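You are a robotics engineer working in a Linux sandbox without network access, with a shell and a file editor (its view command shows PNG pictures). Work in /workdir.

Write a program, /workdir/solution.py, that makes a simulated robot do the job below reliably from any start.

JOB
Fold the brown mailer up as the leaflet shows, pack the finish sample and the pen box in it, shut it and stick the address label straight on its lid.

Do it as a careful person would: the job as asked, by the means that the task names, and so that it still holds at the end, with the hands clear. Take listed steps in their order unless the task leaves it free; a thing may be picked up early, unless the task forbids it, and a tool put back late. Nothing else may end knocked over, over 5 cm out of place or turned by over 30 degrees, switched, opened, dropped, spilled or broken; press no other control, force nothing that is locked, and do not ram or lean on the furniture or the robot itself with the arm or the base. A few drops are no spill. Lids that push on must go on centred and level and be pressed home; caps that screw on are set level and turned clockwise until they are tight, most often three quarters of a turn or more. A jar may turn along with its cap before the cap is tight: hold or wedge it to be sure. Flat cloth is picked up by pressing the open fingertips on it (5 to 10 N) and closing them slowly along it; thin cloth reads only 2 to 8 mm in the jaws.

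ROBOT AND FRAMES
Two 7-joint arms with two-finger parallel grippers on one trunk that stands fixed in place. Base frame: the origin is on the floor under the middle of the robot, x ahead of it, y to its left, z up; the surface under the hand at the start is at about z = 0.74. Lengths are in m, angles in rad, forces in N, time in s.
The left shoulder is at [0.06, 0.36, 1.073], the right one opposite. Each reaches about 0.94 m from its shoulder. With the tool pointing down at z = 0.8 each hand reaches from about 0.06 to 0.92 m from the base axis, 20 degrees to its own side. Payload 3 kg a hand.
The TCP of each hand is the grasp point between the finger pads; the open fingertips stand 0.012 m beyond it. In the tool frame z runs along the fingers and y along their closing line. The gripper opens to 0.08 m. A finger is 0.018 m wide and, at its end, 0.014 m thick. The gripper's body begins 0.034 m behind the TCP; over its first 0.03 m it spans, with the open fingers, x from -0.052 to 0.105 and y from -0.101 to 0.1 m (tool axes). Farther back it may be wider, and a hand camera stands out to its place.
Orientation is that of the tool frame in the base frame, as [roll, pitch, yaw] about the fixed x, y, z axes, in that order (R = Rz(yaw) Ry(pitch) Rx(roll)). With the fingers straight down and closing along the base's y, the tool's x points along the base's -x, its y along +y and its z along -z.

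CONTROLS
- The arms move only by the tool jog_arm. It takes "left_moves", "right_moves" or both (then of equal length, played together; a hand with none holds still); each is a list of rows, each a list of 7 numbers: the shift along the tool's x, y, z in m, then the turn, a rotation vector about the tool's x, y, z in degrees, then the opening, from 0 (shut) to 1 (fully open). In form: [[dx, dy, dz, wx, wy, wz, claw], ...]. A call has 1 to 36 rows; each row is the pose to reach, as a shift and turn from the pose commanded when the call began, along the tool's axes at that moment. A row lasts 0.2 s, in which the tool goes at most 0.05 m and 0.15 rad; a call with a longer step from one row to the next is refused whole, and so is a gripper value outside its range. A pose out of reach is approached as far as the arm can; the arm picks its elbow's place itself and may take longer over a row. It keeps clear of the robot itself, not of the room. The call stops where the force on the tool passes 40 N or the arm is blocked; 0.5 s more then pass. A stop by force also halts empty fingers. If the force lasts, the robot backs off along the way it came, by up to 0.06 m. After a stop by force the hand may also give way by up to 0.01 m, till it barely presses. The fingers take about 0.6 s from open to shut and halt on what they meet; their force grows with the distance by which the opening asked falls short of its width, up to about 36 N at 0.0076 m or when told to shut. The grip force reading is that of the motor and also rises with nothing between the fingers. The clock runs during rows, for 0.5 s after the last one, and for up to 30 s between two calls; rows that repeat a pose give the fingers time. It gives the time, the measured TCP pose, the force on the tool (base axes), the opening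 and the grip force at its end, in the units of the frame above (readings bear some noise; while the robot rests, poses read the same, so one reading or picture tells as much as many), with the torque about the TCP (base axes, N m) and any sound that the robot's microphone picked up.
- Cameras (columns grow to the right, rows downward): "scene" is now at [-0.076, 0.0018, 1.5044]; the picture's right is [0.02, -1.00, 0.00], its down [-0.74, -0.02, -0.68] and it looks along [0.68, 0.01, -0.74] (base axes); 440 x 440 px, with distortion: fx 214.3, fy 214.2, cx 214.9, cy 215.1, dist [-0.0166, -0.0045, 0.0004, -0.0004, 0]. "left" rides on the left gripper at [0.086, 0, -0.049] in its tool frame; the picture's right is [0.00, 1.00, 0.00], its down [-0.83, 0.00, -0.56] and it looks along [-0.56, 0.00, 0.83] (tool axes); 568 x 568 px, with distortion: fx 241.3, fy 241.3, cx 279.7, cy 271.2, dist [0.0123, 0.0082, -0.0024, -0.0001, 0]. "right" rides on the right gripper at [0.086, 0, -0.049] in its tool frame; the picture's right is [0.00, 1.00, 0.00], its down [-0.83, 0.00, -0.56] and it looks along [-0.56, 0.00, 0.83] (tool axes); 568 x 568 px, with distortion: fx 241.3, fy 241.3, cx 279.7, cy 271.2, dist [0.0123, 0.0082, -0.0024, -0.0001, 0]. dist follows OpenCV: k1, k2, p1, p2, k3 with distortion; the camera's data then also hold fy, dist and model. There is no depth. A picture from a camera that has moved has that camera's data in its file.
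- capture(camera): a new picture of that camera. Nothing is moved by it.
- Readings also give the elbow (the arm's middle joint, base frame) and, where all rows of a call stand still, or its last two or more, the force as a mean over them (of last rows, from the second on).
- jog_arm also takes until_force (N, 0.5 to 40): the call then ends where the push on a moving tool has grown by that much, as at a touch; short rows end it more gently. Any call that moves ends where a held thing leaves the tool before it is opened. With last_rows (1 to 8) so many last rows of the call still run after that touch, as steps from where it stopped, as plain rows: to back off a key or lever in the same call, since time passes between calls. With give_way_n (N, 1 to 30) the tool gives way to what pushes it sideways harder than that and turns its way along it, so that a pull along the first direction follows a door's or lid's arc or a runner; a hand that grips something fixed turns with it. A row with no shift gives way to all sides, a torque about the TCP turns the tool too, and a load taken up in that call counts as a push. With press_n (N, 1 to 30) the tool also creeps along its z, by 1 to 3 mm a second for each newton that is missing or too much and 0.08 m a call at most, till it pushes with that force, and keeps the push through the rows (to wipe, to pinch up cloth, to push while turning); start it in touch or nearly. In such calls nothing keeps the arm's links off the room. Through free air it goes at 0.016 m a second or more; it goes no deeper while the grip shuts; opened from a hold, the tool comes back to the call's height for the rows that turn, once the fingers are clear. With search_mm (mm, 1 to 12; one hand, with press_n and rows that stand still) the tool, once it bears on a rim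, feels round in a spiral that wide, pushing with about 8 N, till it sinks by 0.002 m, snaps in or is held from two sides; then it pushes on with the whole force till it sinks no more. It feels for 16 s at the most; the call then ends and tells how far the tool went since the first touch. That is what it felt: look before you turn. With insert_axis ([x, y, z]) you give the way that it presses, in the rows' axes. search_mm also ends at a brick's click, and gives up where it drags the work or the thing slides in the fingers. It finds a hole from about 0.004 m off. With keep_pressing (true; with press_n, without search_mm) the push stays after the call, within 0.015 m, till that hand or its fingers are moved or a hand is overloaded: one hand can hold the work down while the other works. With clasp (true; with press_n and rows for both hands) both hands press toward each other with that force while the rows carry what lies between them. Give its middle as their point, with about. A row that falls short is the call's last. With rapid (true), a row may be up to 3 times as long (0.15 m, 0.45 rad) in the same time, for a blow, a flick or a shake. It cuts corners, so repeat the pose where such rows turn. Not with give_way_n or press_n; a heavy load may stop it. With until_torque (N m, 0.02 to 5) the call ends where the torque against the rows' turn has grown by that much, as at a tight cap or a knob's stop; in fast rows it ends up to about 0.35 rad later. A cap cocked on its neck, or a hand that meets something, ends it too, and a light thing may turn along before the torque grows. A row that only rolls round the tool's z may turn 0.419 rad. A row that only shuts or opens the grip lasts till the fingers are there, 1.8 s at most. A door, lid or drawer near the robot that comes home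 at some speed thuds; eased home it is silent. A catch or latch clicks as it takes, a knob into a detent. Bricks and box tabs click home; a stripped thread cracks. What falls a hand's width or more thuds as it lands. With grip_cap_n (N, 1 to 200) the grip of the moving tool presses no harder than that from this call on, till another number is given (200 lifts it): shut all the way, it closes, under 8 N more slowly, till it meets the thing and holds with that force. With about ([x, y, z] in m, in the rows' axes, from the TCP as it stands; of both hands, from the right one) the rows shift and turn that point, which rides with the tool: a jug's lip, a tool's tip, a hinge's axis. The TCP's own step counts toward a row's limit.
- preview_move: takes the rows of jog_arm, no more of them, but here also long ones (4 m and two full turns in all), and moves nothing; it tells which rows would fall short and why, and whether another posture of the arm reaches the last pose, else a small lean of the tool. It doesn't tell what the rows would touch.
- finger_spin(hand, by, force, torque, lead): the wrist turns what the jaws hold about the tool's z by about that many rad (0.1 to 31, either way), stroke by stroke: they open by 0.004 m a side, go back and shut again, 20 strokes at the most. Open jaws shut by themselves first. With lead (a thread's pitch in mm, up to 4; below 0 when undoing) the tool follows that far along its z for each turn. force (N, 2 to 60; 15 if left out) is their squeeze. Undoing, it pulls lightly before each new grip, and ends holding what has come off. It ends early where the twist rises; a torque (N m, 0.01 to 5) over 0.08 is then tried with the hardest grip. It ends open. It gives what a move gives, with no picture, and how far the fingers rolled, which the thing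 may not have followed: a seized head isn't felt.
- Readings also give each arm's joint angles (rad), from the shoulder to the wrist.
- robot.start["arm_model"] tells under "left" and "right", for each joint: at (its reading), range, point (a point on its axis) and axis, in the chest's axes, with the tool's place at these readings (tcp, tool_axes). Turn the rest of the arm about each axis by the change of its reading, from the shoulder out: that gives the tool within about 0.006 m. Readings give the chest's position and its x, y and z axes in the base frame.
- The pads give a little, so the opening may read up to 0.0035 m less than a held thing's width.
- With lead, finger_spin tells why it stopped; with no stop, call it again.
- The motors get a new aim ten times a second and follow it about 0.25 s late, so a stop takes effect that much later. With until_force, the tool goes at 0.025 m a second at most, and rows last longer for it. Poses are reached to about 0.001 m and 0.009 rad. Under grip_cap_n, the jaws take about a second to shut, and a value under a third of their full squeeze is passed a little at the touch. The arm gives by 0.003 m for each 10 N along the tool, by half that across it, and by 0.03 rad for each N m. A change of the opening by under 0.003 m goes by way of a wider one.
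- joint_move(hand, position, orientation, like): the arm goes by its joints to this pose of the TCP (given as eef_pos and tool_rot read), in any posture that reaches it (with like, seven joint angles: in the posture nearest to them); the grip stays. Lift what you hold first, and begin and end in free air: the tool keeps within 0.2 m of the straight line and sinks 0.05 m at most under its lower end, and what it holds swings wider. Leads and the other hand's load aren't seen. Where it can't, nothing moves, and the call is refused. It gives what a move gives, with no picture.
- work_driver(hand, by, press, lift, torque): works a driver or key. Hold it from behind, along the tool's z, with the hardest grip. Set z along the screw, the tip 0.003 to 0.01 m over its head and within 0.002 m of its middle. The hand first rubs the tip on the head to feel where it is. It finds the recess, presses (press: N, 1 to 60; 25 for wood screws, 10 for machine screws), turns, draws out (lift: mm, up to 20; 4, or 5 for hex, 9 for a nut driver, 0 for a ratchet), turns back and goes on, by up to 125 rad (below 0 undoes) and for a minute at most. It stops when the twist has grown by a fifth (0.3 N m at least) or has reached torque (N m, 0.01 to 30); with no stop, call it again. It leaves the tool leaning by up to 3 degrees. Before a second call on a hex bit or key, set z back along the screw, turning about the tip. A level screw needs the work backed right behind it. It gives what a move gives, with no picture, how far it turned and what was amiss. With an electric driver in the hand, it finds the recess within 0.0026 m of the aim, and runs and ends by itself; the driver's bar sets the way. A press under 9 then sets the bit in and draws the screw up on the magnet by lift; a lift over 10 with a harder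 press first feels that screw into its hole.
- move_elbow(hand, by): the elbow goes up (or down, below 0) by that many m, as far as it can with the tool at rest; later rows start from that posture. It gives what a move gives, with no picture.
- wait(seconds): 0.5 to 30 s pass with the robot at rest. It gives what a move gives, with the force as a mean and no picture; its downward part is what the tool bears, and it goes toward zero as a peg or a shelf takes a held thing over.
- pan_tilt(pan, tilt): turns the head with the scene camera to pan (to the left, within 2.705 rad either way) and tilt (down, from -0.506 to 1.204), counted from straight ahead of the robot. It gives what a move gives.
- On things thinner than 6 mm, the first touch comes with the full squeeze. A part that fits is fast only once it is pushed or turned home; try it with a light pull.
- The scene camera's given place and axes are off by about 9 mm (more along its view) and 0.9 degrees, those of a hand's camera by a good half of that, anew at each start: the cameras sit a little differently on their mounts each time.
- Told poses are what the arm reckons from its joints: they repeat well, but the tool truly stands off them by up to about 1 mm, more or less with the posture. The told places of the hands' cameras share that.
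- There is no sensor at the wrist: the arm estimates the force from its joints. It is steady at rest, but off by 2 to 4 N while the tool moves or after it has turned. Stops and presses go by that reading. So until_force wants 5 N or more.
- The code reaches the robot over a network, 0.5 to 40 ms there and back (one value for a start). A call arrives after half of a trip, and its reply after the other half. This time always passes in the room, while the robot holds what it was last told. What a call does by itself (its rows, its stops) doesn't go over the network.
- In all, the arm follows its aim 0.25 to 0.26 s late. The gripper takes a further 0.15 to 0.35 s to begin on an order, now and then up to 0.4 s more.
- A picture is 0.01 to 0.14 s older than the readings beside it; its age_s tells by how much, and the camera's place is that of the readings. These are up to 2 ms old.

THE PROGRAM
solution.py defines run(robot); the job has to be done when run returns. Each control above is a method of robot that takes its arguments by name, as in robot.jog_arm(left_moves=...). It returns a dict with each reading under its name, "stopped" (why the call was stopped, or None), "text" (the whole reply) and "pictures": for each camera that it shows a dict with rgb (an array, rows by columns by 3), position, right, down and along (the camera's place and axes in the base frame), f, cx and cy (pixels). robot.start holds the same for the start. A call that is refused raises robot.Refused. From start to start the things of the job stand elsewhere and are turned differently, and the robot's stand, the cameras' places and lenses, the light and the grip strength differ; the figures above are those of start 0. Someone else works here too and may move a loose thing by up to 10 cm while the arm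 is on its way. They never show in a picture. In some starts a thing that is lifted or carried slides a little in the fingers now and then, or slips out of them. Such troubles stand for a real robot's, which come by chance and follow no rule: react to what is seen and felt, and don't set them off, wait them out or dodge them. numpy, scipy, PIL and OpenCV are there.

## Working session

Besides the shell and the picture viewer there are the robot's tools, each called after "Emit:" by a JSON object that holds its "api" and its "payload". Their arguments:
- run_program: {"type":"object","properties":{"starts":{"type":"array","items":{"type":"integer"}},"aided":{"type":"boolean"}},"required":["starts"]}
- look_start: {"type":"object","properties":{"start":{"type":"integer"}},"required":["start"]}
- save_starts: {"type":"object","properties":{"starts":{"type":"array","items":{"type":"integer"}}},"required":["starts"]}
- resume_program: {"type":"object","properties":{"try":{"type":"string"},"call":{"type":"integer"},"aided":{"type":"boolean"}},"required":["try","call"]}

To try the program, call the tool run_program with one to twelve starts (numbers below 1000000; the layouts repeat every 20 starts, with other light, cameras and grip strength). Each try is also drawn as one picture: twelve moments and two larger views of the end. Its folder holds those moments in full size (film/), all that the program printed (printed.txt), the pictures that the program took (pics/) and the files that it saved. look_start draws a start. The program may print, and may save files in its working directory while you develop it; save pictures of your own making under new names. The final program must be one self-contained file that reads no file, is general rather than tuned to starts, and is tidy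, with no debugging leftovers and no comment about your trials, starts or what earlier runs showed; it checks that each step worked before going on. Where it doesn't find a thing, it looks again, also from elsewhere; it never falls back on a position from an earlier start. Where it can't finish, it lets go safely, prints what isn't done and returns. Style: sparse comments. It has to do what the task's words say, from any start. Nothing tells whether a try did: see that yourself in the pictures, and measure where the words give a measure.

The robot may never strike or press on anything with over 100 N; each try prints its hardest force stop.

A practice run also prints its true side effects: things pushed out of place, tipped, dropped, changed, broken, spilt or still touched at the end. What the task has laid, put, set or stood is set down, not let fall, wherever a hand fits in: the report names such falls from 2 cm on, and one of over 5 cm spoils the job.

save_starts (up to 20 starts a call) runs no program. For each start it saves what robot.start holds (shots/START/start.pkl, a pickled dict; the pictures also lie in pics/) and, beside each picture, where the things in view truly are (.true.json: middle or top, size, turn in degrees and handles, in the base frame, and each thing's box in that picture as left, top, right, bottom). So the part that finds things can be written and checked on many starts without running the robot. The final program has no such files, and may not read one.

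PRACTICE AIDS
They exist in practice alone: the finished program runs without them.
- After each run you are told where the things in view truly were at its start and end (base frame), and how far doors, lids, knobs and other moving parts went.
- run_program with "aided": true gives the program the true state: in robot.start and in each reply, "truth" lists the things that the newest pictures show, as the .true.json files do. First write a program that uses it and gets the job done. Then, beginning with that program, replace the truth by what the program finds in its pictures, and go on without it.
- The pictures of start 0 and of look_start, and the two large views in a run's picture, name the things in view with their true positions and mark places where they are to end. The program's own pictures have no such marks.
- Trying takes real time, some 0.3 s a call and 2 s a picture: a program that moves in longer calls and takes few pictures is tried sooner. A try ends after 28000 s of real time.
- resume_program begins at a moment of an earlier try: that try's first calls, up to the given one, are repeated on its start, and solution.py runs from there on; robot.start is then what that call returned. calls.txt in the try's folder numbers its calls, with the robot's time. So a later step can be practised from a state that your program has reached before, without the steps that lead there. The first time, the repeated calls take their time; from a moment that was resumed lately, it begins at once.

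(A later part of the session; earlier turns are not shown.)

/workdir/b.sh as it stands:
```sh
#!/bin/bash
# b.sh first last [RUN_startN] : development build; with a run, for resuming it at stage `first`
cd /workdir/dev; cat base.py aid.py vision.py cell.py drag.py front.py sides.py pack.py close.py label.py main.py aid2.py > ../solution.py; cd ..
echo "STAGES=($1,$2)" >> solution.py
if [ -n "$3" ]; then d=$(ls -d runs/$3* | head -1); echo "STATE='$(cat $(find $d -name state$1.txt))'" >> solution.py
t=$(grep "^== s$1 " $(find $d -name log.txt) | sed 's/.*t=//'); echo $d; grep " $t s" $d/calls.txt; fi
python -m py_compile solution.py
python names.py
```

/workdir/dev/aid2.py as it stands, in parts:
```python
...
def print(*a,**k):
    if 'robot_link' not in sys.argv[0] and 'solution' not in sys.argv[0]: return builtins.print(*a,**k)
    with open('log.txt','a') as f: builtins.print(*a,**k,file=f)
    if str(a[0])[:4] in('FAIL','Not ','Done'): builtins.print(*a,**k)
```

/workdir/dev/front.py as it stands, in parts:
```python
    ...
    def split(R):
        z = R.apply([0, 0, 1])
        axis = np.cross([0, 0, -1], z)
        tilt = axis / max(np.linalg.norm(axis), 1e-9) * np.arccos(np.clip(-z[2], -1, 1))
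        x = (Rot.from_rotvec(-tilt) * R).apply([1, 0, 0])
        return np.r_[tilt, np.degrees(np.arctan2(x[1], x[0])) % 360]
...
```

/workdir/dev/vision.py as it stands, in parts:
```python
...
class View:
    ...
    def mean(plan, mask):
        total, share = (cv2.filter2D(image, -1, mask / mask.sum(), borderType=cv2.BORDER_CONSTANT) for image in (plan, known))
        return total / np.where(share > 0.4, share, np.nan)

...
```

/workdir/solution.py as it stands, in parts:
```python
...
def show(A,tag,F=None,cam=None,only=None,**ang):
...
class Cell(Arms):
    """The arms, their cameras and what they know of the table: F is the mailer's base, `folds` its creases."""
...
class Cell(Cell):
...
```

View /workdir/pics/a.png

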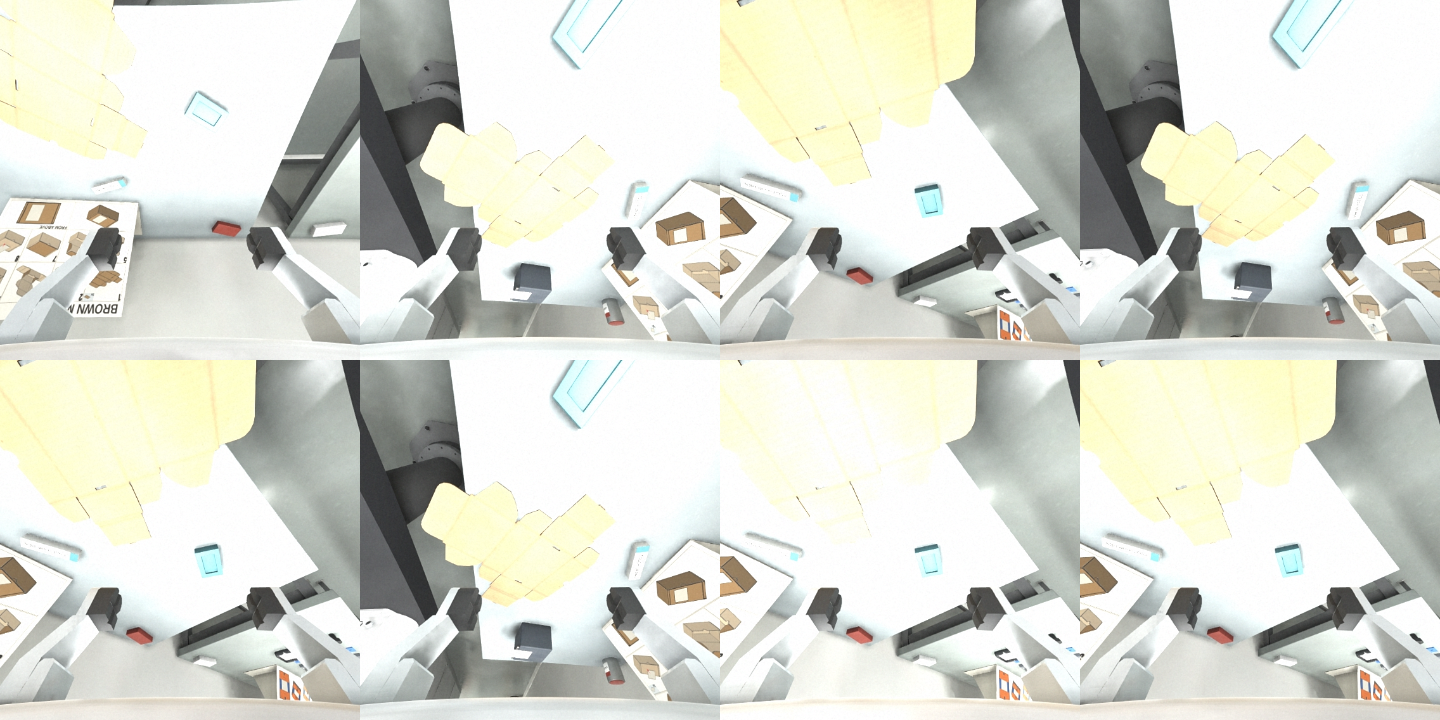

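Emit:
{"api": "save_starts", "payload": {"starts": [2000,2001,2002,2003,2004,2005,2006,2007,2008,2009,2010,2011,2012,2013,2014,2015,2016,2017,2018,2019]}}

```text
shots/2000: start.pkl, pics/000_scene.true.json, pics/000_right.true.json, pics/000_left.true.json
shots/2001: start.pkl, pics/000_scene.true.json, pics/000_right.true.json, pics/000_left.true.json
shots/2002: start.pkl, pics/000_scene.true.json, pics/000_right.true.json, pics/000_left.true.json
shots/2003: start.pkl, pics/000_scene.true.json, pics/000_right.true.json, pics/000_left.true.json
shots/2004: start.pkl, pics/000_scene.true.json, pics/000_right.true.json, pics/000_left.true.json
shots/2005: start.pkl, pics/000_scene.true.json, pics/000_right.true.json, pics/000_left.true.json
shots/2006: start.pkl, pics/000_scene.true.json, pics/000_right.true.json, pics/000_left.true.json
shots/2007: start.pkl, pics/000_scene.true.json, pics/000_right.true.json, pics/000_left.true.json
shots/2008: start.pkl, pics/000_scene.true.json, pics/000_right.true.json, pics/000_left.true.json
shots/2009: start.pkl, pics/000_scene.true.json, pics/000_right.true.json, pics/000_left.true.json
shots/2010: start.pkl, pics/000_scene.true.json, pics/000_right.true.json, pics/000_left.true.json
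shots/2011: start.pkl, pics/000_scene.true.json, pics/000_right.true.json, pics/000_left.true.json
shots/2012: start.pkl, pics/000_scene.true.json, pics/000_right.true.json, pics/000_left.true.json
shots/2013: start.pkl, pics/000_scene.true.json, pics/000_right.true.json, pics/000_left.true.json
shots/2014: start.pkl, pics/000_scene.true.json, pics/000_right.true.json, pics/000_left.true.json
shots/2015: start.pkl, pics/000_scene.true.json, pics/000_right.true.json, pics/000_left.true.json
shots/2016: start.pkl, pics/000_scene.true.json, pics/000_right.true.json, pics/000_left.true.json
shots/2017: start.pkl, pics/000_scene.true.json, pics/000_right.true.json, pics/000_left.true.json
shots/2018: start.pkl, pics/000_scene.true.json, pics/000_right.true.json, pics/000_left.true.json
shots/2019: start.pkl, pics/000_scene.true.json, pics/000_right.true.json, pics/000_left.true.json
```

Emit:
{"api": "save_starts", "payload": {"starts": [2020,2021,2022,2023,2024,2025,2026,2027,2028,2029,2030,2031,2032,2033,2034,2035,2036,2037,2038,2039]}}

```text
shots/2020: start.pkl, pics/000_scene.true.json, pics/000_right.true.json, pics/000_left.true.json
shots/2021: start.pkl, pics/000_scene.true.json, pics/000_right.true.json, pics/000_left.true.json
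shots/2022: start.pkl, pics/000_scene.true.json, pics/000_right.true.json, pics/000_left.true.json
shots/2023: start.pkl, pics/000_scene.true.json, pics/000_right.true.json, pics/000_left.true.json
shots/2024: start.pkl, pics/000_scene.true.json, pics/000_right.true.json, pics/000_left.true.json
shots/2025: start.pkl, pics/000_scene.true.json, pics/000_right.true.json, pics/000_left.true.json
shots/2026: start.pkl, pics/000_scene.true.json, pics/000_right.true.json, pics/000_left.true.json
shots/2027: start.pkl, pics/000_scene.true.json, pics/000_right.true.json, pics/000_left.true.json
shots/2028: start.pkl, pics/000_scene.true.json, pics/000_right.true.json, pics/000_left.true.json
shots/2029: start.pkl, pics/000_scene.true.json, pics/000_right.true.json, pics/000_left.true.json
shots/2030: start.pkl, pics/000_scene.true.json, pics/000_right.true.json, pics/000_left.true.json
shots/2031: start.pkl, pics/000_scene.true.json, pics/000_right.true.json, pics/000_left.true.json
shots/2032: start.pkl, pics/000_scene.true.json, pics/000_right.true.json, pics/000_left.true.json
shots/2033: start.pkl, pics/000_scene.true.json, pics/000_right.true.json, pics/000_left.true.json
shots/2034: start.pkl, pics/000_scene.true.json, pics/000_right.true.json, pics/000_left.true.json
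shots/2035: start.pkl, pics/000_scene.true.json, pics/000_right.true.json, pics/000_left.true.json
shots/2036: start.pkl, pics/000_scene.true.json, pics/000_right.true.json, pics/000_left.true.json
shots/2037: start.pkl, pics/000_scene.true.json, pics/000_right.true.json, pics/000_left.true.json
shots/2038: start.pkl, pics/000_scene.true.json, pics/000_right.true.json, pics/000_left.true.json
shots/2039: start.pkl, pics/000_scene.true.json, pics/000_right.true.json, pics/000_left.true.json
```

Emit:
{"api": "save_starts", "payload": {"starts": [2040,2041,2042,2043,2044,2045,2046,2047,2048,2049,2050,2051,2052,2053,2054,2055,2056,2057,2058,2059]}}

```text
shots/2040: start.pkl, pics/000_scene.true.json, pics/000_right.true.json, pics/000_left.true.json
shots/2041: start.pkl, pics/000_scene.true.json, pics/000_right.true.json, pics/000_left.true.json
shots/2042: start.pkl, pics/000_scene.true.json, pics/000_right.true.json, pics/000_left.true.json
shots/2043: start.pkl, pics/000_scene.true.json, pics/000_right.true.json, pics/000_left.true.json
shots/2044: start.pkl, pics/000_scene.true.json, pics/000_right.true.json, pics/000_left.true.json
shots/2045: start.pkl, pics/000_scene.true.json, pics/000_right.true.json, pics/000_left.true.json
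shots/2046: start.pkl, pics/000_scene.true.json, pics/000_right.true.json, pics/000_left.true.json
shots/2047: start.pkl, pics/000_scene.true.json, pics/000_right.true.json, pics/000_left.true.json
shots/2048: start.pkl, pics/000_scene.true.json, pics/000_right.true.json, pics/000_left.true.json
shots/2049: start.pkl, pics/000_scene.true.json, pics/000_right.true.json, pics/000_left.true.json
shots/2050: start.pkl, pics/000_scene.true.json, pics/000_right.true.json, pics/000_left.true.json
shots/2051: start.pkl, pics/000_scene.true.json, pics/000_right.true.json, pics/000_left.true.json
shots/2052: start.pkl, pics/000_scene.true.json, pics/000_right.true.json, pics/000_left.true.json
shots/2053: start.pkl, pics/000_scene.true.json, pics/000_right.true.json, pics/000_left.true.json
shots/2054: start.pkl, pics/000_scene.true.json, pics/000_right.true.json, pics/000_left.true.json
shots/2055: start.pkl, pics/000_scene.true.json, pics/000_right.true.json, pics/000_left.true.json
shots/2056: start.pkl, pics/000_scene.true.json, pics/000_right.true.json, pics/000_left.true.json
shots/2057: start.pkl, pics/000_scene.true.json, pics/000_right.true.json, pics/000_left.true.json
shots/2058: start.pkl, pics/000_scene.true.json, pics/000_right.true.json, pics/000_left.true.json
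shots/2059: start.pkl, pics/000_scene.true.json, pics/000_right.true.json, pics/000_left.true.json
```

Emit:
{"api": "save_starts", "payload": {"starts": [2060,2061,2062,2063,2064,2065,2066,2067,2068,2069,2070,2071,2072,2073,2074,2075,2076,2077,2078,2079]}}

```text
shots/2060: start.pkl, pics/000_scene.true.json, pics/000_right.true.json, pics/000_left.true.json
shots/2061: start.pkl, pics/000_scene.true.json, pics/000_right.true.json, pics/000_left.true.json
shots/2062: start.pkl, pics/000_scene.true.json, pics/000_right.true.json, pics/000_left.true.json
shots/2063: start.pkl, pics/000_scene.true.json, pics/000_right.true.json, pics/000_left.true.json
shots/2064: start.pkl, pics/000_scene.true.json, pics/000_right.true.json, pics/000_left.true.json
shots/2065: start.pkl, pics/000_scene.true.json, pics/000_right.true.json, pics/000_left.true.json
shots/2066: start.pkl, pics/000_scene.true.json, pics/000_right.true.json, pics/000_left.true.json
shots/2067: start.pkl, pics/000_scene.true.json, pics/000_right.true.json, pics/000_left.true.json
shots/2068: start.pkl, pics/000_scene.true.json, pics/000_right.true.json, pics/000_left.true.json
shots/2069: start.pkl, pics/000_scene.true.json, pics/000_right.true.json, pics/000_left.true.json
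shots/2070: start.pkl, pics/000_scene.true.json, pics/000_right.true.json, pics/000_left.true.json
shots/2071: start.pkl, pics/000_scene.true.json, pics/000_right.true.json, pics/000_left.true.json
shots/2072: start.pkl, pics/000_scene.true.json, pics/000_right.true.json, pics/000_left.true.json
shots/2073: start.pkl, pics/000_scene.true.json, pics/000_right.true.json, pics/000_left.true.json
shots/2074: start.pkl, pics/000_scene.true.json, pics/000_right.true.json, pics/000_left.true.json
shots/2075: start.pkl, pics/000_scene.true.json, pics/000_right.true.json, pics/000_left.true.json
shots/2076: start.pkl, pics/000_scene.true.json, pics/000_right.true.json, pics/000_left.true.json
shots/2077: start.pkl, pics/000_scene.true.json, pics/000_right.true.json, pics/000_left.true.json
shots/2078: start.pkl, pics/000_scene.true.json, pics/000_right.true.json, pics/000_left.true.json
shots/2079: start.pkl, pics/000_scene.true.json, pics/000_right.true.json, pics/000_left.true.json
```

```bash
cd /workdir && cat > t12.py <<'E'
import cv2,glob,numpy as np
R=[]
for f in glob.glob('shots/*/pics/000_*.png'):
    i=cv2.imread(f); g=cv2.cvtColor(i,cv2.COLOR_BGR2GRAY).astype(float)
    noise=np.median(np.abs(g-cv2.GaussianBlur(g,(0,0),1.5))); 
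    a=np.abs(cv2.Sobel(cv2.GaussianBlur(g,(0,0),0.6),-1,1,0)); b=np.abs(cv2.Sobel(cv2.GaussianBlur(g,(0,0),2.5),-1,1,0))
    R.append((f,i.mean(),(i.max(2)>=250).mean(),noise,np.percentile(a,99.7)/np.percentile(b,99.7),np.log(i[...,2].mean()/i[...,0].mean())))
pick=[]
for k,n in enumerate(('mean','sat','noise','sharp','r/b'),1):
    S=sorted(R,key=lambda r:r[k]); print(n,' '.join('%s%s:%.2f'%(r[0].split('/')[1],r[0].split('_')[-1][0],r[k]) for r in S[:5]+[S[len(S)//2]]+S[-7:]))
    pick+= [r[0] for r in {1:S[:2]+S[-3:],2:[],3:S[-1:],4:S[:2],5:[]}[k]]
ims=[cv2.resize(cv2.imread(f),(360,360)) for f in pick[:8]]; print(pick)
cv2.imwrite('pics/a.png',np.vstack([np.hstack(ims[:4]),np.hstack(ims[4:])]))
E
python t12.py
```

```text
mean 2035l:103.29 2062s:103.40 2035s:105.08 2038s:105.45 2063s:105.98 4s:130.62 2008l:161.84 19l:161.84 2046r:164.19 2007l:165.57 12l:171.67 2001l:178.30 2016l:183.41
sat 3l:0.00 2019l:0.00 2031r:0.00 2035s:0.00 2035l:0.00 2076l:0.00 2051s:0.07 10s:0.08 2071s:0.08 2052s:0.08 2021s:0.09 2002r:0.11 2016l:0.22
noise 2061r:0.53 2074l:0.54 2037l:0.54 10l:0.55 2043r:0.56 2022s:0.93 2s:1.75 2057s:1.76 2077s:1.78 2049r:1.78 7s:1.79 2044s:1.80 2037s:1.80
sharp 2043r:1.66 2076r:1.77 2035r:1.81 2062r:1.82 18r:1.84 2033r:2.38 2029r:3.19 12l:3.19 16r:3.23 6l:3.25 2012l:3.25 4r:3.44 2027l:3.47
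r/b 2063s:-0.13 2040s:-0.12 2058s:-0.12 2062s:-0.11 2015s:-0.10 2015l:0.05 2065r:0.20 2050r:0.20 4r:0.21 2059l:0.23 5r:0.24 6l:0.26 2002l:0.35
['shots/2035/pics/000_left.png', 'shots/2062/pics/000_scene.png', 'shots/12/pics/000_left.png', 'shots/2001/pics/000_left.png', 'shots/2016/pics/000_left.png', 'shots/2037/pics/000_scene.png', 'shots/2043/pics/000_right.png', 'shots/2076/pics/000_right.png']
```

View /workdir/pics/a.png

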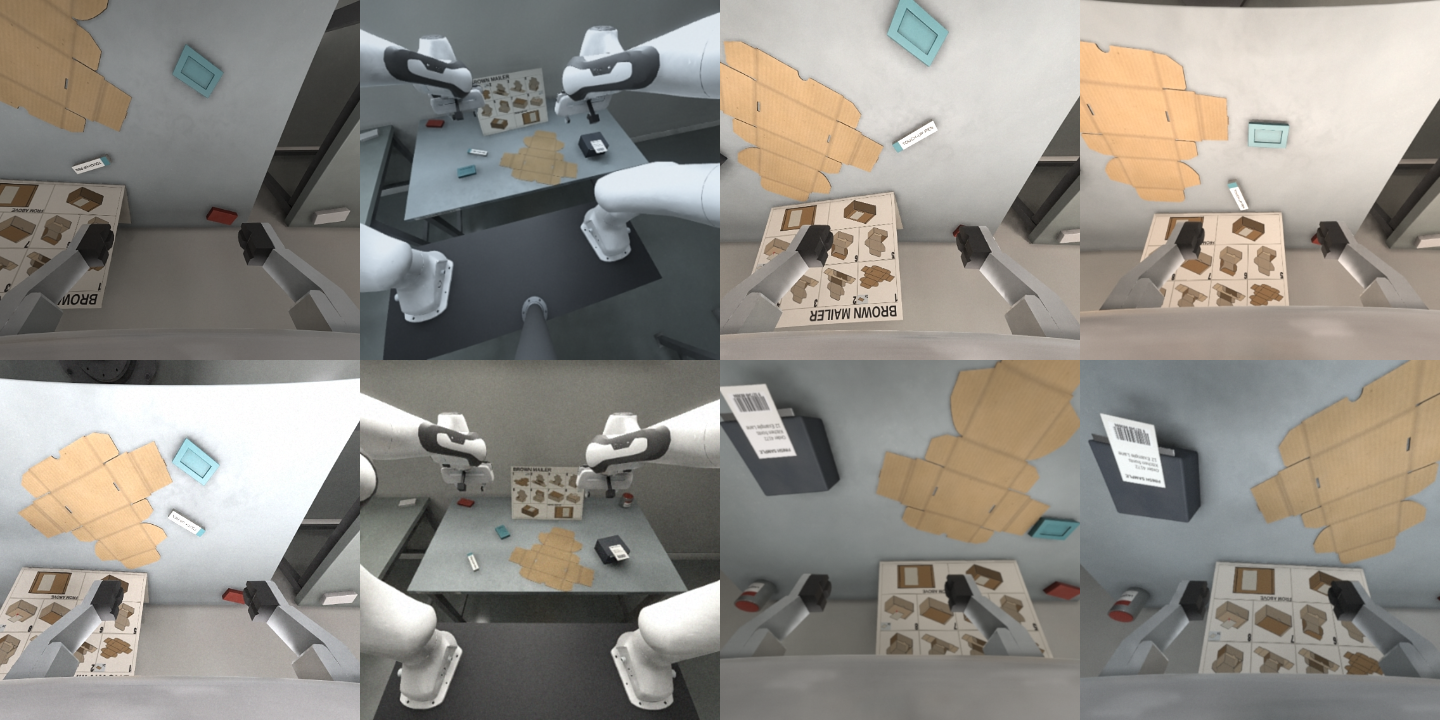

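```bash
cd /workdir && ./b.sh 3 3 096_start543210 && cat >> solution.py <<'E'
JOINTS=1
_mv=Cell.move
def mv(s,p,*a,**k):
    w=_mv(s,p,*a,**k); show(s,'mv',s.F)
    if w: print(s.r['text'][:900])
    return w
Cell.move=mv
E
```

```text
runs/096_start543210
73 129.1 s jog_arm
74 129.1 s capture
75 129.1 s capture
```

Emit:
{"api": "resume_program", "payload": {"try": "096_start543210", "call": 75, "aided": true}}

```text
start 543210: the program ran to its end; ended at 171 s after 20 calls; force stops 0; side effects: parcel front is still touched; picture: runs/101_start543210/film.png
truly, at the start (base frame, m): brown mailer middle [0.44, -0.015, 0.741], turned -151.0 degrees; finish sample middle [0.388, 0.272, 0.748], turned 35.0 degrees; brown mailer inside top [0.442, -0.019, 0.743], turned -151.0 degrees; pen box middle [0.57, 0.246, 0.748], turned 92.0 degrees; address label middle [0.471, -0.465, 0.815], turned -63.0 degrees; brown mailer tuck flap middle [0.554, -0.222, 0.741], turned to -0.0 degrees (shut 90.0, open 0.0); brown mailer lid middle [0.518, -0.155, 0.741], turned to -0.0 degrees (shut 90.0, open 0.0); brown mailer left lid wing middle [0.6, -0.11, 0.741], turned to 0.0 degrees (shut 90.0, open 0.0); leaflet middle [0.808, -0.1, 0.873], turned -90.0 degrees; brown mailer right lid wing middle [0.436, -0.201, 0.741], turned to 0.0 degrees (shut 90.0, open 0.0); brown mailer back wall middle [0.479, -0.086, 0.741], turned to -0.0 degrees (shut 90.0, open 0.0); label feeder middle [0.509, -0.445, 0.777], turned -63.0 degrees; brown mailer left back ear middle [0.568, -0.035, 0.741], turned to 0.0 degrees (shut 90.0, open 0.0); brown mailer right back ear middle [0.389, -0.134, 0.741], turned to 0.0 degrees (shut 90.0, open 0.0); brown mailer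 left inner wall middle [0.595, 0.071, 0.741], turned to -0.0 degrees (shut 90.0, open 0.0); brown mailer left front ear middle [0.491, 0.104, 0.741], turned to -0.0 degrees (shut 90.0, open 0.0)
truly, at the end (base frame, m): brown mailer middle [0.316, 0.081, 0.742], turned -90.0 degrees; finish sample middle [0.591, 0.45, 0.748], turned 0.0 degrees; brown mailer inside top [0.32, 0.081, 0.743], turned -90.0 degrees; pen box middle [0.61, 0.45, 0.765], turned 90.0 degrees; address label middle [0.471, -0.465, 0.815], turned -63.0 degrees; brown mailer front wall middle [0.257, 0.081, 0.77], turned to 76.3 degrees (shut 90.0, open 0.0); brown mailer right front ear middle [0.258, -0.022, 0.769], turned to 0.0 degrees (shut 90.0, open 0.0); brown mailer right outer wall middle [0.316, -0.032, 0.742], turned to 0.1 degrees (shut 90.0, open 0.0); brown mailer tuck flap middle [0.552, 0.08, 0.742], turned to 1.1 degrees (shut 90.0, open 0.0); brown mailer left front ear middle [0.258, 0.183, 0.769], turned to 0.0 degrees (shut 90.0, open 0.0); brown mailer lid middle [0.476, 0.08, 0.742], turned to -0.1 degrees (shut 90.0, open 0.0); brown mailer back wall middle [0.397, 0.08, 0.742], turned to 0.0 degrees (shut 90.0, open 0.0); brown mailer right inner wall middle [0.315, -0.097, 0.742], turned to 0.3 degrees (shut 90.0, open 0.0); brown mailer right back ear middle [0.395, -0.022, 0.742], turned to 0.3 degrees (shut 90.0, open 0.0); brown mailer left outer wall middle [0.316, 0.194, 0.742], turned to 0.0 degrees (shut 90.0, open 0.0); brown mailer right lid wing middle [0.476, -0.013, 0.742], turned to 0.4 degrees (shut 90.0, open 0.0)
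truly, parts that move: brown mailer tuck flap turns from 90 (shut) to 0 (open) degrees: -0 at the start, -0 to 1.3 on the way, 1.1 at the end; brown mailer lid turns from 90 (shut) to 0 (open) degrees: -0 at the start, -0.1 to 8.6 on the way, -0.1 at the end; brown mailer left lid wing turns from 90 (shut) to 0 (open) degrees: 0 at the start, 0 to 0.4 on the way, 0.3 at the end; brown mailer right lid wing turns from 90 (shut) to 0 (open) degrees: 0 at the start, -0.1 to 0.4 on the way, 0.4 at the end; brown mailer back wall turns from 90 (shut) to 0 (open) degrees: -0 at the start, -0 to 7.6 on the way, 0 at the end; brown mailer left back ear turns from 90 (shut) to 0 (open) degrees: 0 at the start, 0 to 0.2 on the way, 0.2 at the end; brown mailer right back ear turns from 90 (shut) to 0 (open) degrees: 0 at the start, 0 to 0.3 on the way, 0.3 at the end; brown mailer left inner wall turns from 90 (shut) to 0 (open) degrees: -0 at the start, -0 to 0.3 on the way, 0.2 at the end
```

```bash
cd /workdir && W=260 ./lg 097_start543210 | head -30
```

```text
find: ‘/workdir/runs/097_start543210’: No such file or directory
```

```bash
cd /workdir && ls && wc -l dev/*.py && cat b.sh
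```

```text
__pycache__
b.sh
dev
dm.py
ed.py
fake.py
geo.py
go.sh
kin.py
lay.py
lay.txt
lg
mk.sh
mock.py
mont.py
names.py
off.py
old
pics
probe.py
runs
shots
solution.py
start0
t1.py
t10.py
t11.py
t12.py
t2.py
t3.py
t4.py
t5.py
t6.py
t7.py
t8.py
t9.py
tr.py
v1.py
v2.py
vis.py
   65 dev/aid.py
   66 dev/aid2.py
  202 dev/base.py
  177 dev/cell.py
  176 dev/close.py
   55 dev/drag.py
   54 dev/e1.py
   11 dev/e2.py
   20 dev/e3.py
   13 dev/e4.py
   10 dev/e5.py
  183 dev/front.py
   95 dev/label.py
  113 dev/main.py
  134 dev/pack.py
  178 dev/sides.py
   13 dev/tmp.py
  222 dev/vision.py
 1787 total
#!/bin/bash
# b.sh first last [RUN_startN] : development build; with a run, for resuming it at stage `first`
cd /workdir/dev; cat base.py aid.py vision.py cell.py drag.py front.py sides.py pack.py close.py label.py main.py aid2.py > ../solution.py; cd ..
echo "STAGES=($1,$2)" >> solution.py
if [ -n "$3" ]; then d=$(ls -d runs/$3* | head -1); echo "STATE='$(cat $(find $d -name state$1.txt))'" >> solution.py
t=$(grep "^== s$1 " $(find $d -name log.txt) | sed 's/.*t=//'); echo $d; grep " $t s" $d/calls.txt; fi
python -m py_compile solution.py
python names.py
```

```bash
cd /workdir && cat dev/base.py dev/vision.py
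```

```text
import re

import cv2
import numpy as np
from scipy.optimize import least_squares
from scipy.spatial.transform import Rotation as Rot

HANDS = ('left', 'right')
HAND = {-1: 'left', 1: 'right'}
SIDE = {-1: ' left', 1: ' right'}
TABLE = 740.0


class Failed(Exception):
    pass


def need(condition, trouble):
    if not condition:
        raise Failed(trouble)


# Lengths are in mm and angles in degrees; heights count from the table top.

def rot(axis, deg):
    return Rot.from_euler(axis, deg, degrees=True)


def cs(deg):
    return np.array([np.cos(np.radians(deg)), np.sin(np.radians(deg))])


def wrap(deg, period=360):
    return (deg + period / 2) % period - period / 2


def steps(a, b, step):
    return np.linspace(a, b, max(1, int(np.ceil(abs(b - a) / step))) + 1)[1:]


def plumb(camera):
    """Tool pointing down, its camera toward the given bearing."""
    return rot('z', camera) * rot('x', 180)


class Pose:
    def __init__(self, p, R, g=0.0):
        self.p, self.R, self.g = np.array(p, float), R, g

    def shifted(self, d):
        return Pose(self.p + d, self.R, self.g)

    def up(self, h):
        return self.shifted([0, 0, h])

    def back(self, d):
        return self.shifted(self.R.apply([0, 0, -d]))

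    def gap(self, g):
        return Pose(self.p, self.R, g)

    def toward(self, other, t):
        turn = Rot.from_rotvec((other.R * self.R.inv()).as_rotvec() * t)
        return Pose(self.p + t * (other.p - self.p), turn * self.R, self.g + t * (other.g - self.g))


class Frame:
    """A place and heading on the table."""

    def __init__(self, x, y, yaw):
        self.o, self.yaw, self.R = np.array([x, y, 0.0]), yaw, rot('z', yaw)

    def point(self, p):
        return self.o + np.asarray(p, float) @ self.R.as_matrix().T

    def local(self, p):
        return (np.asarray(p, float) - self.o) @ self.R.as_matrix()

    def pose(self, p, R, g=0.0, at=(0, 0, 12)):
        """The pose that puts the tool's point `at` on p."""
        R = self.R * R
        return Pose(self.point(p) - R.apply(np.array(at, float)), R, g)

    def moved(self, x, y, yaw=0.0):
        return Frame(*self.point([x, y, 0])[:2], self.yaw + yaw)

    def near(self, other, distance, turn):
        return np.linalg.norm(self.o - other.o) < distance and abs(wrap(self.yaw - other.yaw)) < turn

    def toward(self, other, t):
        return Frame(*(self.o + t * (other.o - self.o))[:2], self.yaw + t * wrap(other.yaw - self.yaw))


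BASE = Frame(0, 0, 0)


class Arms:
    def __init__(self, robot):
        self.robot, self.r, self.clicks = robot, robot.start, 0
        self.cmd = {h: self.measured(h) for h in HANDS}

    def measured(self, h):
        return Pose(np.array(self.r[h + '_eef_pos']) * 1000 - [0, 0, TABLE],
                    Rot.from_euler('xyz', self.r[h + '_tool_rot']), self.r[h + '_finger_gap'] * 1000)

    def layers(self, h):
        """How many thicknesses of card lie between the fingers."""
        return np.digitize(self.measured(h).g, (1, 3.25, 7.6, 20))

    def wait(self, seconds):
        self.r = self.robot.wait(seconds=seconds)
        self.clicks += 'click' in str(self.r.get('heard'))

    def posture(self, h, swivel):
        """The arm's joint angles for its present pose with the upper arm's joint at `swivel` (rad; 0 is elbow up)."""
        model = {k: np.array(v, float) for k, v in self.robot.start['arm_model'][h].items()}

        def tool(q):
            p, R = model['tcp'], Rot.identity()
            for turn, point in zip(Rot.from_rotvec((model['axis'] * (q - model['at'])[:, None])[::-1]), model['point'][::-1]):
                p, R = point + turn.apply(p - point), turn * R
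            return p, R

        def misfit(q):
            p, R = tool(q)
            return np.r_[100 * (p - place), 30 * (R * axes.inv()).as_rotvec(), q[2] - swivel]

        now = np.array(self.r[h + '_joint angles'])
        place, axes = tool(now)
        return least_squares(misfit, now, max_nfev=25).x

    def swivel(self, h, angle):
        """Swings the elbow round in small steps, so that the hand stays where it is."""
        now = self.r[h + '_joint angles'][2]
        for step in steps(now, angle, 0.55) if abs(now - angle) > 0.2 else ():
            self.rejoint(h, self.posture(h, step).tolist())

    def rejoint(self, h, angles):
        """Takes the hand's present pose with other joint angles, if there is a way to them."""
        P = self.cmd[h]
        try:
            self.r = self.robot.joint_move(hand=h, position=((P.p + [0, 0, TABLE]) / 1000).tolist(),
                                           orientation=P.R.as_euler('xyz').tolist(), like=angles)
        except self.robot.Refused:
            print('REFUSED', h, self.r[h + '_joint angles'], np.round(angles, 1))  #dbg
            return
        if self.r['stopped']:
            self.cmd[h] = self.measured(h).gap(P.g)
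            raise Failed('a move was cut short: ' + self.r['stopped'])

    def move(self, paths, v=240, w=42, jump=False, retries=2, **options):
        """Runs the hands through their poses together; returns why they did not get there, or None."""
        paths = {h: [p] if isinstance(p, Pose) else list(p) for h, p in paths.items()}
        last, rows = {h: self.cmd[h] for h in paths}, []
        for i in range(max(map(len, paths.values()))):
            goal = {h: p[min(i, len(p) - 1)] for h, p in paths.items()}
            seconds = max(max(np.linalg.norm(goal[h].p - last[h].p) / v,
                              np.degrees((goal[h].R * last[h].R.inv()).magnitude()) / w) for h in paths)
            if jump:
                last = {h: last[h].gap(goal[h].g) for h in paths}
            rows += [{h: last[h].toward(goal[h], t) for h in paths} for t in steps(0, 1, 0.2001 / max(seconds, 0.1))]
            last = goal
        for first in range(0, len(rows), 36):
            chunk, moves = rows[first:first + 36], {}
            for h in paths:
                start, inv = self.cmd[h].p, self.cmd[h].R.inv()
                moves[h + '_moves'] = [np.r_[inv.apply(row[h].p - start) / 1000, (inv * row[h].R).as_rotvec(degrees=True),
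                                             np.clip(row[h].g / 80, 0, 1)].tolist() for row in chunk]
            self.r = self.robot.jog_arm(**moves, **options)
            self.clicks += 'click' in str(self.r.get('heard'))
            self.cmd.update(chunk[-1])
            short = [h for h in paths if any(key.startswith(h + ' hand out of reach') for key in self.r)]
            if self.r['stopped'] or short:
                print('STOP', self.r['time'], str(self.r['stopped'])[:90], [v for k, v in self.r.items() if 'out of reach' in k], [self.r[h + '_joint angles'] for h in HANDS if short])  #dbg
                for h in HANDS if self.r['stopped'] else short:
                    self.cmd[h] = self.measured(h).gap(self.cmd[h].g)
                shifted = re.search(r'row (\d+).*left the tool', self.r['stopped'] or '')
                if shifted and retries:
                    rest = rows[first + min(int(shifted[1]), len(chunk)) - 1:]
                    self.cmd.update({h: self.cmd[h].gap(rest[0][h].g) for h in paths})
                    return self.move({h: [row[h] for row in rest] for h in paths}, v + 5, w + 0.5, jump, retries - 1, **options)
                return self.r['stopped'] or 'out of reach'
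        return None

    def go(self, paths, v=240, w=42, **options):
        why = self.move(paths, v, w, **options)
        need(not why, 'a move was cut short: %s' % why)

    def grip(self, h, g, **options):
        self.go({h: self.cmd[h].gap(g)}, **options)

    def pinch(self, h):
        """Shuts the fingers and tells whether they hold one panel."""
        self.grip(h, 0)
        return self.layers(h) == 1

    def look(self, camera):
        reply = self.robot.capture(camera=camera)
        self.r = {**self.r, **reply}  #dbg
        return reply['pictures'][camera]




def rect(x0, x1, y0, y1):
    return [(x0, y0), (x1, y0), (x1, y1), (x0, y1)]


def whole(half):
    return half + [(-x, y) for x, y in half[::-1]]


def prism(outline, low, high):
    return np.array([[(x, y, z) for x, y in outline] for z in (low, high)], float)


# The blank, x to the right and y toward the lid: each panel's parent, a point of its crease, and its outline.
EAR = [(80, 54), (123, 54), (127, 57), (127, 93), (102, 107.5), (80, 109)]
WING = [(72, 114), (79, 114.5), (92.5, 121.3), (105, 132.4), (115, 145.4), (122, 158), (122, 186.6), (72, 204.5)]
PANELS = {
    'base': (None, None, rect(-83.2, 83.2, -51.5, 51.5)),
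    'front': ('base', (0, -51.5), whole([(80, -51.5), (80, -110), (11, -110), (9, -104), (4, -100)])),
    'back': ('base', (0, 51.5), rect(-80, 80, 51.5, 110.7)),
    'lid': ('back', (0, 110.7), rect(-72, 72, 110.7, 210.2)),
    'flap': ('lid', (0, 210.2), whole([(67.5, 210.2), (67.5, 244), (62, 257), (49, 263.4)])),
    **{name + SIDE[side]: (parent.format(SIDE[side]), (side * crease, 0), [(side * x, y) for x, y in outline])
       for side in SIDE for name, parent, crease, outline in (
           ('front ear', 'front', 80, [(x, -y) for x, y in EAR]),
           ('back ear', 'back', 80, EAR),
           ('wing', 'lid', 72, WING),
           ('outer', 'base', 83.2, rect(83.2, 142.3, -53, 53)),
           ('ridge', 'outer{}', 142.3, rect(142.3, 149.1, -49, 49)),
           ('inner', 'ridge{}', 149.1, [(149.1, -49), (206, -46), (206, 46), (149.1, 49)]))}}


def mailer(folds):
    """The panels as prisms, their creases bent by the given angles."""
    places, prisms = {None: (np.eye(3), np.zeros(3))}, []
    for name, (parent, crease, outline) in PANELS.items():
        R, t = places[parent]
        if folds.get(name):
            pivot, axis = np.array([*crease, 1.5]), np.sign([crease[1], -crease[0], 0])
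            bend = Rot.from_rotvec(axis * folds[name], degrees=True).as_matrix()
            R, t = R @ bend, t + R @ (pivot - bend @ pivot)
        places[name] = R, t
        prisms.append(prism(outline, 0, 3) @ R.T + t)
    return prisms


class View:
    """A picture with its camera.

    `mount` corrects the camera: shift, turn, focal length (%) and how far colours bleed (pixels); `grey` its colour cast.
    """

    def __init__(self, picture, mount, grey, hands=()):
        self.picture, self.mount, self.hands = picture, mount, hands
        self.eye = np.array(picture['position']) * 1000 - [0, 0, TABLE]
        self.axes = Rot.from_matrix([picture[k] for k in ('right', 'down', 'along')]).as_matrix()
        self.K = np.array([[picture['f'], 0, picture['cx']], [0, picture.get('fy', picture['f']), picture['cy']], [0, 0, 1]])
        rgb = cv2.undistort(np.asarray(picture['rgb'], np.float32), self.K, np.array(picture.get('dist', np.zeros(5)), float))
        self.valid = cv2.erode(np.uint8(rgb.max(2) > 0), np.ones((5, 5), np.uint8), borderValue=0)
        self.rgb = cv2.GaussianBlur(rgb, (0, 0), 0.6) / np.float32(grey)
        red, green, blue = cv2.split(self.rgb)
        self.card = np.clip(((red - blue) / (red + blue + 12) - 0.08) / 0.2, 0, 1)
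        self.teal = np.clip(((green - red) / (green + red + 12) - 0.02) / 0.1, 0, 1)
        self.light = cv2.morphologyEx(3 * np.log(red + 12), cv2.MORPH_CLOSE, np.ones((5, 5), np.uint8))

    def project(self, points):
        """Pixels, and the mm that a pixel spans there."""
        q = ((points - self.eye) @ self.axes.T - self.mount[:3]) @ Rot.from_rotvec(self.mount[3:6], degrees=True).as_matrix().T
        depth = np.maximum(q[..., 2] * (1 - self.mount[6] / 100), 5)
        return q[..., :2] / depth[..., None] * np.diag(self.K)[:2] + self.K[:2, 2], depth / self.K[0, 0]

    def paint(self, solids, zoom=1):
        mask = np.zeros(np.multiply(self.card.shape, zoom), np.uint8)
        for solid in solids:
            pixels, scale = self.project(solid.reshape(-1, 3))
            if scale.max() > 0.05:
                corners = np.round(((np.clip(pixels, -9999, 9999) + 0.5) * zoom - 0.5) * 8).astype(np.int32)
                cv2.fillConvexPoly(mask, cv2.convexHull(corners), 1, shift=3)
        return mask

    def clear(self):
        return cv2.erode(self.valid * (1 - self.paint(self.hands)), np.ones((7, 7), np.uint8))

    def at(self, image, points):
        """The image's values at these points; nan where they are out of view or behind a hand."""
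        pixels = self.project(points)[0]
        values = probe(image, pixels)
        values[probe(self.clear(), pixels) == 0] = np.nan
        return values

    def edges(self, image, prisms, reach):
        """Pairs points of the prisms' silhouette with where `image` falls off, within `reach` mm of them.

        Returns the points (as weights of the corners), their outward normals and the pixels found (nan for none).
        """
        corners, weights, tangents = np.concatenate([p.reshape(-1, 3) for p in prisms]), [], []
        unit, first = np.eye(len(corners)), 0
        for n in (p.shape[1] for p in prisms):
            for i in range(n):
                for a, b in np.add([(i, (i + 1) % n), (n + i, n + (i + 1) % n), (i, n + i)], first):
                    length = np.linalg.norm(corners[b] - corners[a])
                    for s in np.arange(3, length - 2.9, 4):
                        tangents.append((unit[b] - unit[a]) / length)
                        weights.append(unit[a] + s * tangents[-1])
            first += 2 * n
        weights, tangents = np.array(weights + weights), np.concatenate([tangents, np.negative(tangents)])
        pixels, scale = self.project(weights @ corners)
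        normals = (self.project((weights + tangents) @ corners)[0] - pixels)[:, ::-1] * [1, -1]
        stretch = np.linalg.norm(normals, axis=1) + 1e-9
        normals /= stretch[:, None]
        solid = probe(self.paint(prisms, 3), (pixels[:, None] + normals[:, None] * np.c_[[-2, 0.6, 2, 4]] + 0.5) * 3 - 0.5)
        keep = (solid == [1, 0, 0, 0]).all(1) & (scale > 0.15) & (stretch * scale > 0.35)
        keep &= probe(self.clear(), pixels[:, None])[:, 0] > 0
        weights, pixels, normals, scale = weights[keep], pixels[keep], normals[keep], scale[keep]
        if not keep.any():
            return weights, normals, pixels
        span, offsets = np.clip(reach / scale, 2.5, 40)[:, None], np.arange(-44, 44.1, 0.5)
        profile = probe(image, pixels[:, None] + normals[:, None] * offsets[:, None], cv2.BORDER_REPLICATE)
        fall = np.pad(profile[:, :-8] - profile[:, 8:], ((0, 0), (4, 4)))
        best = (fall * np.clip(1 - (offsets / span / 1.3) ** 2, 0, 1)).argmax(1)
        slope = np.clip(-np.gradient(profile, axis=1), 1e-6, None) ** 2 * (np.abs(offsets - offsets[best, None]) < 3.1)
        shift = (slope * offsets).sum(1) / slope.sum(1)
        shift[(fall[np.arange(len(best)), best] < 0.35) | (np.abs(shift) > span[:, 0])] = np.nan
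        return weights, normals, pixels + normals * shift[:, None]


def probe(image, pixels, border=cv2.BORDER_CONSTANT):
    return cv2.remap(image, np.clip(pixels, -9999, 9999).astype(np.float32), None, cv2.INTER_LINEAR, borderMode=border)


def fit(scene, colour, guess, spread, reaches=(16, 10, 6, 4, 3)):
    """Adjusts x till the prisms in scene(x), a list of (view, prisms), lie on the edges of that colour.

    Returns x and the share of the visible silhouette that was found.
    """
    def misses(x):
        out = []
        for (view, prisms), (weights, normals, found) in zip(scene(x), pairs):
            if len(weights):
                pixels, scale = view.project(weights @ np.concatenate([p.reshape(-1, 3) for p in prisms]))
                out.append((((pixels - found) * normals).sum(1) + view.mount[7]) * scale / np.hypot(0.7, 0.4 * scale))
        return np.concatenate(out + [[np.nan]])

    guess, spread = np.array(guess, float), np.array(spread, float)
    x = guess.copy()
    for reach in reaches:
        pairs = [view.edges(getattr(view, colour), prisms, reach) for view, prisms in scene(x)]
        miss = misses(x)
        seen = np.isfinite(miss)
        J = np.array([(misses(x + 0.05 * e) - miss)[seen] / 0.05 for e in np.eye(len(x))]).T
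        step = np.zeros(len(x))
        for width in np.linspace(reach / 2, max(1.0, reach / 5), 6):
            weight = 0.1 / (1 + ((miss[seen] + J @ step) / width) ** 2)
            step = -np.linalg.solve(J.T * weight @ J + np.diag(spread ** -2.0), J.T * weight @ miss[seen] + (x - guess) / spread ** 2)
        x += step
    return x, np.mean(np.abs(misses(x)) < 2.2)


def grid(x0, x1, y0, y1, z, step=3):
    return np.mgrid[x0:x1:step, y0:y1:step, z:z + 1][..., 0].transpose(1, 2, 0).astype(float)


def search(view, places, layers):
    """Where on a grid of places, and how turned, each layer's outlines stand out best in its image; and how much."""
    size = int(max(np.linalg.norm(o, axis=1).max() for _, outlines in layers for o in outlines) / 3) + 6
    plans = [view.at(image, places) for image, _ in layers]
    known, plans, best = np.float32(np.isfinite(plans[0])), np.nan_to_num(plans), (0.0, None)

    def mean(plan, mask):
        total, share = (cv2.filter2D(image, -1, mask / mask.sum(), borderType=cv2.BORDER_CONSTANT) for image in (plan, known))
        return total / np.where(share > 0.4, share, np.nan)

    for yaw in range(-180, 180, 6):
        match = np.inf
        for plan, (_, outlines) in zip(plans, layers):
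            inside = np.zeros((2 * size + 1, 2 * size + 1), np.float32)
            for outline in outlines:
                corners = (np.array(outline) @ [cs(yaw), cs(yaw + 90)] / 3 + size)[:, ::-1]
                cv2.fillPoly(inside, [np.round(corners * 8).astype(np.int32)], 1, shift=3)
            around = cv2.dilate(inside, cv2.getStructuringElement(cv2.MORPH_ELLIPSE, (7, 7))) - inside
            contrast = np.clip(np.nan_to_num(mean(plan, inside) - mean(plan, around)), 1e-3, None)
            match = 1 / (1 / match + 1 / (len(layers) * contrast))
        if match.max() > best[0]:
            best = match.max(), Frame(*places.reshape(-1, 3)[match.argmax(), :2], yaw)
    return best


def sweep(views, prisms, F):
    """The place around F at which the most of these panels fall on card in the views."""
    points = np.concatenate([0.85 * p[1] + 0.15 * p[1].mean(0) for p in prisms])
    shifts, best = grid(-136, 137, -136, 137, 0, 8).reshape(-1, 1, 3), (0, F)
    for yaw in range(-42, 43, 6):
        cloud = shifts + F.moved(0, 0, yaw).point(points)
        score = sum(np.nan_to_num(view.at(view.card, cloud), nan=0.8).sum(1) for view in views)
        if score.max() > best[0]:
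            best = score.max(), Frame(*(F.o + shifts[score.argmax(), 0])[:2], F.yaw + yaw)
    return best[1]


BLANK = [outline for _, _, outline in PANELS.values()]
SAMPLE = rect(-45, 45, -27, 27)
PEN_BODY, PEN_BAND = rect(-38, 55, -13, 13), rect(-54, -39, -12, 12)
LABEL = rect(-31, 31, -41, 41)


def spot(view, name, places):
    return search(view, places, {
        'mailer': [(view.card, BLANK)],
        'finish sample': [(view.teal, [SAMPLE])],
        'pen box': [(view.light, [PEN_BODY]), (view.teal, [PEN_BAND])],
        'address label': [(view.light / 4, [LABEL])]}[name])


def table_edge(views):
    """How far ahead the light table top begins."""
    places = grid(165, 460, -250, 350, 0, 1)[:, ::5]
    plans = np.hstack([view.at(view.light, places) for view in views])
    rise = np.clip(np.nan_to_num(plans[6:] - plans[:-6]), -2, 2).sum(1)
    need(rise.max() > 30, "the table's edge was not found")
    near = np.abs(np.arange(len(rise)) - rise.argmax()) < 6
    return np.average(places[3:-3, 0, 0], weights=rise ** 2 * near)
```

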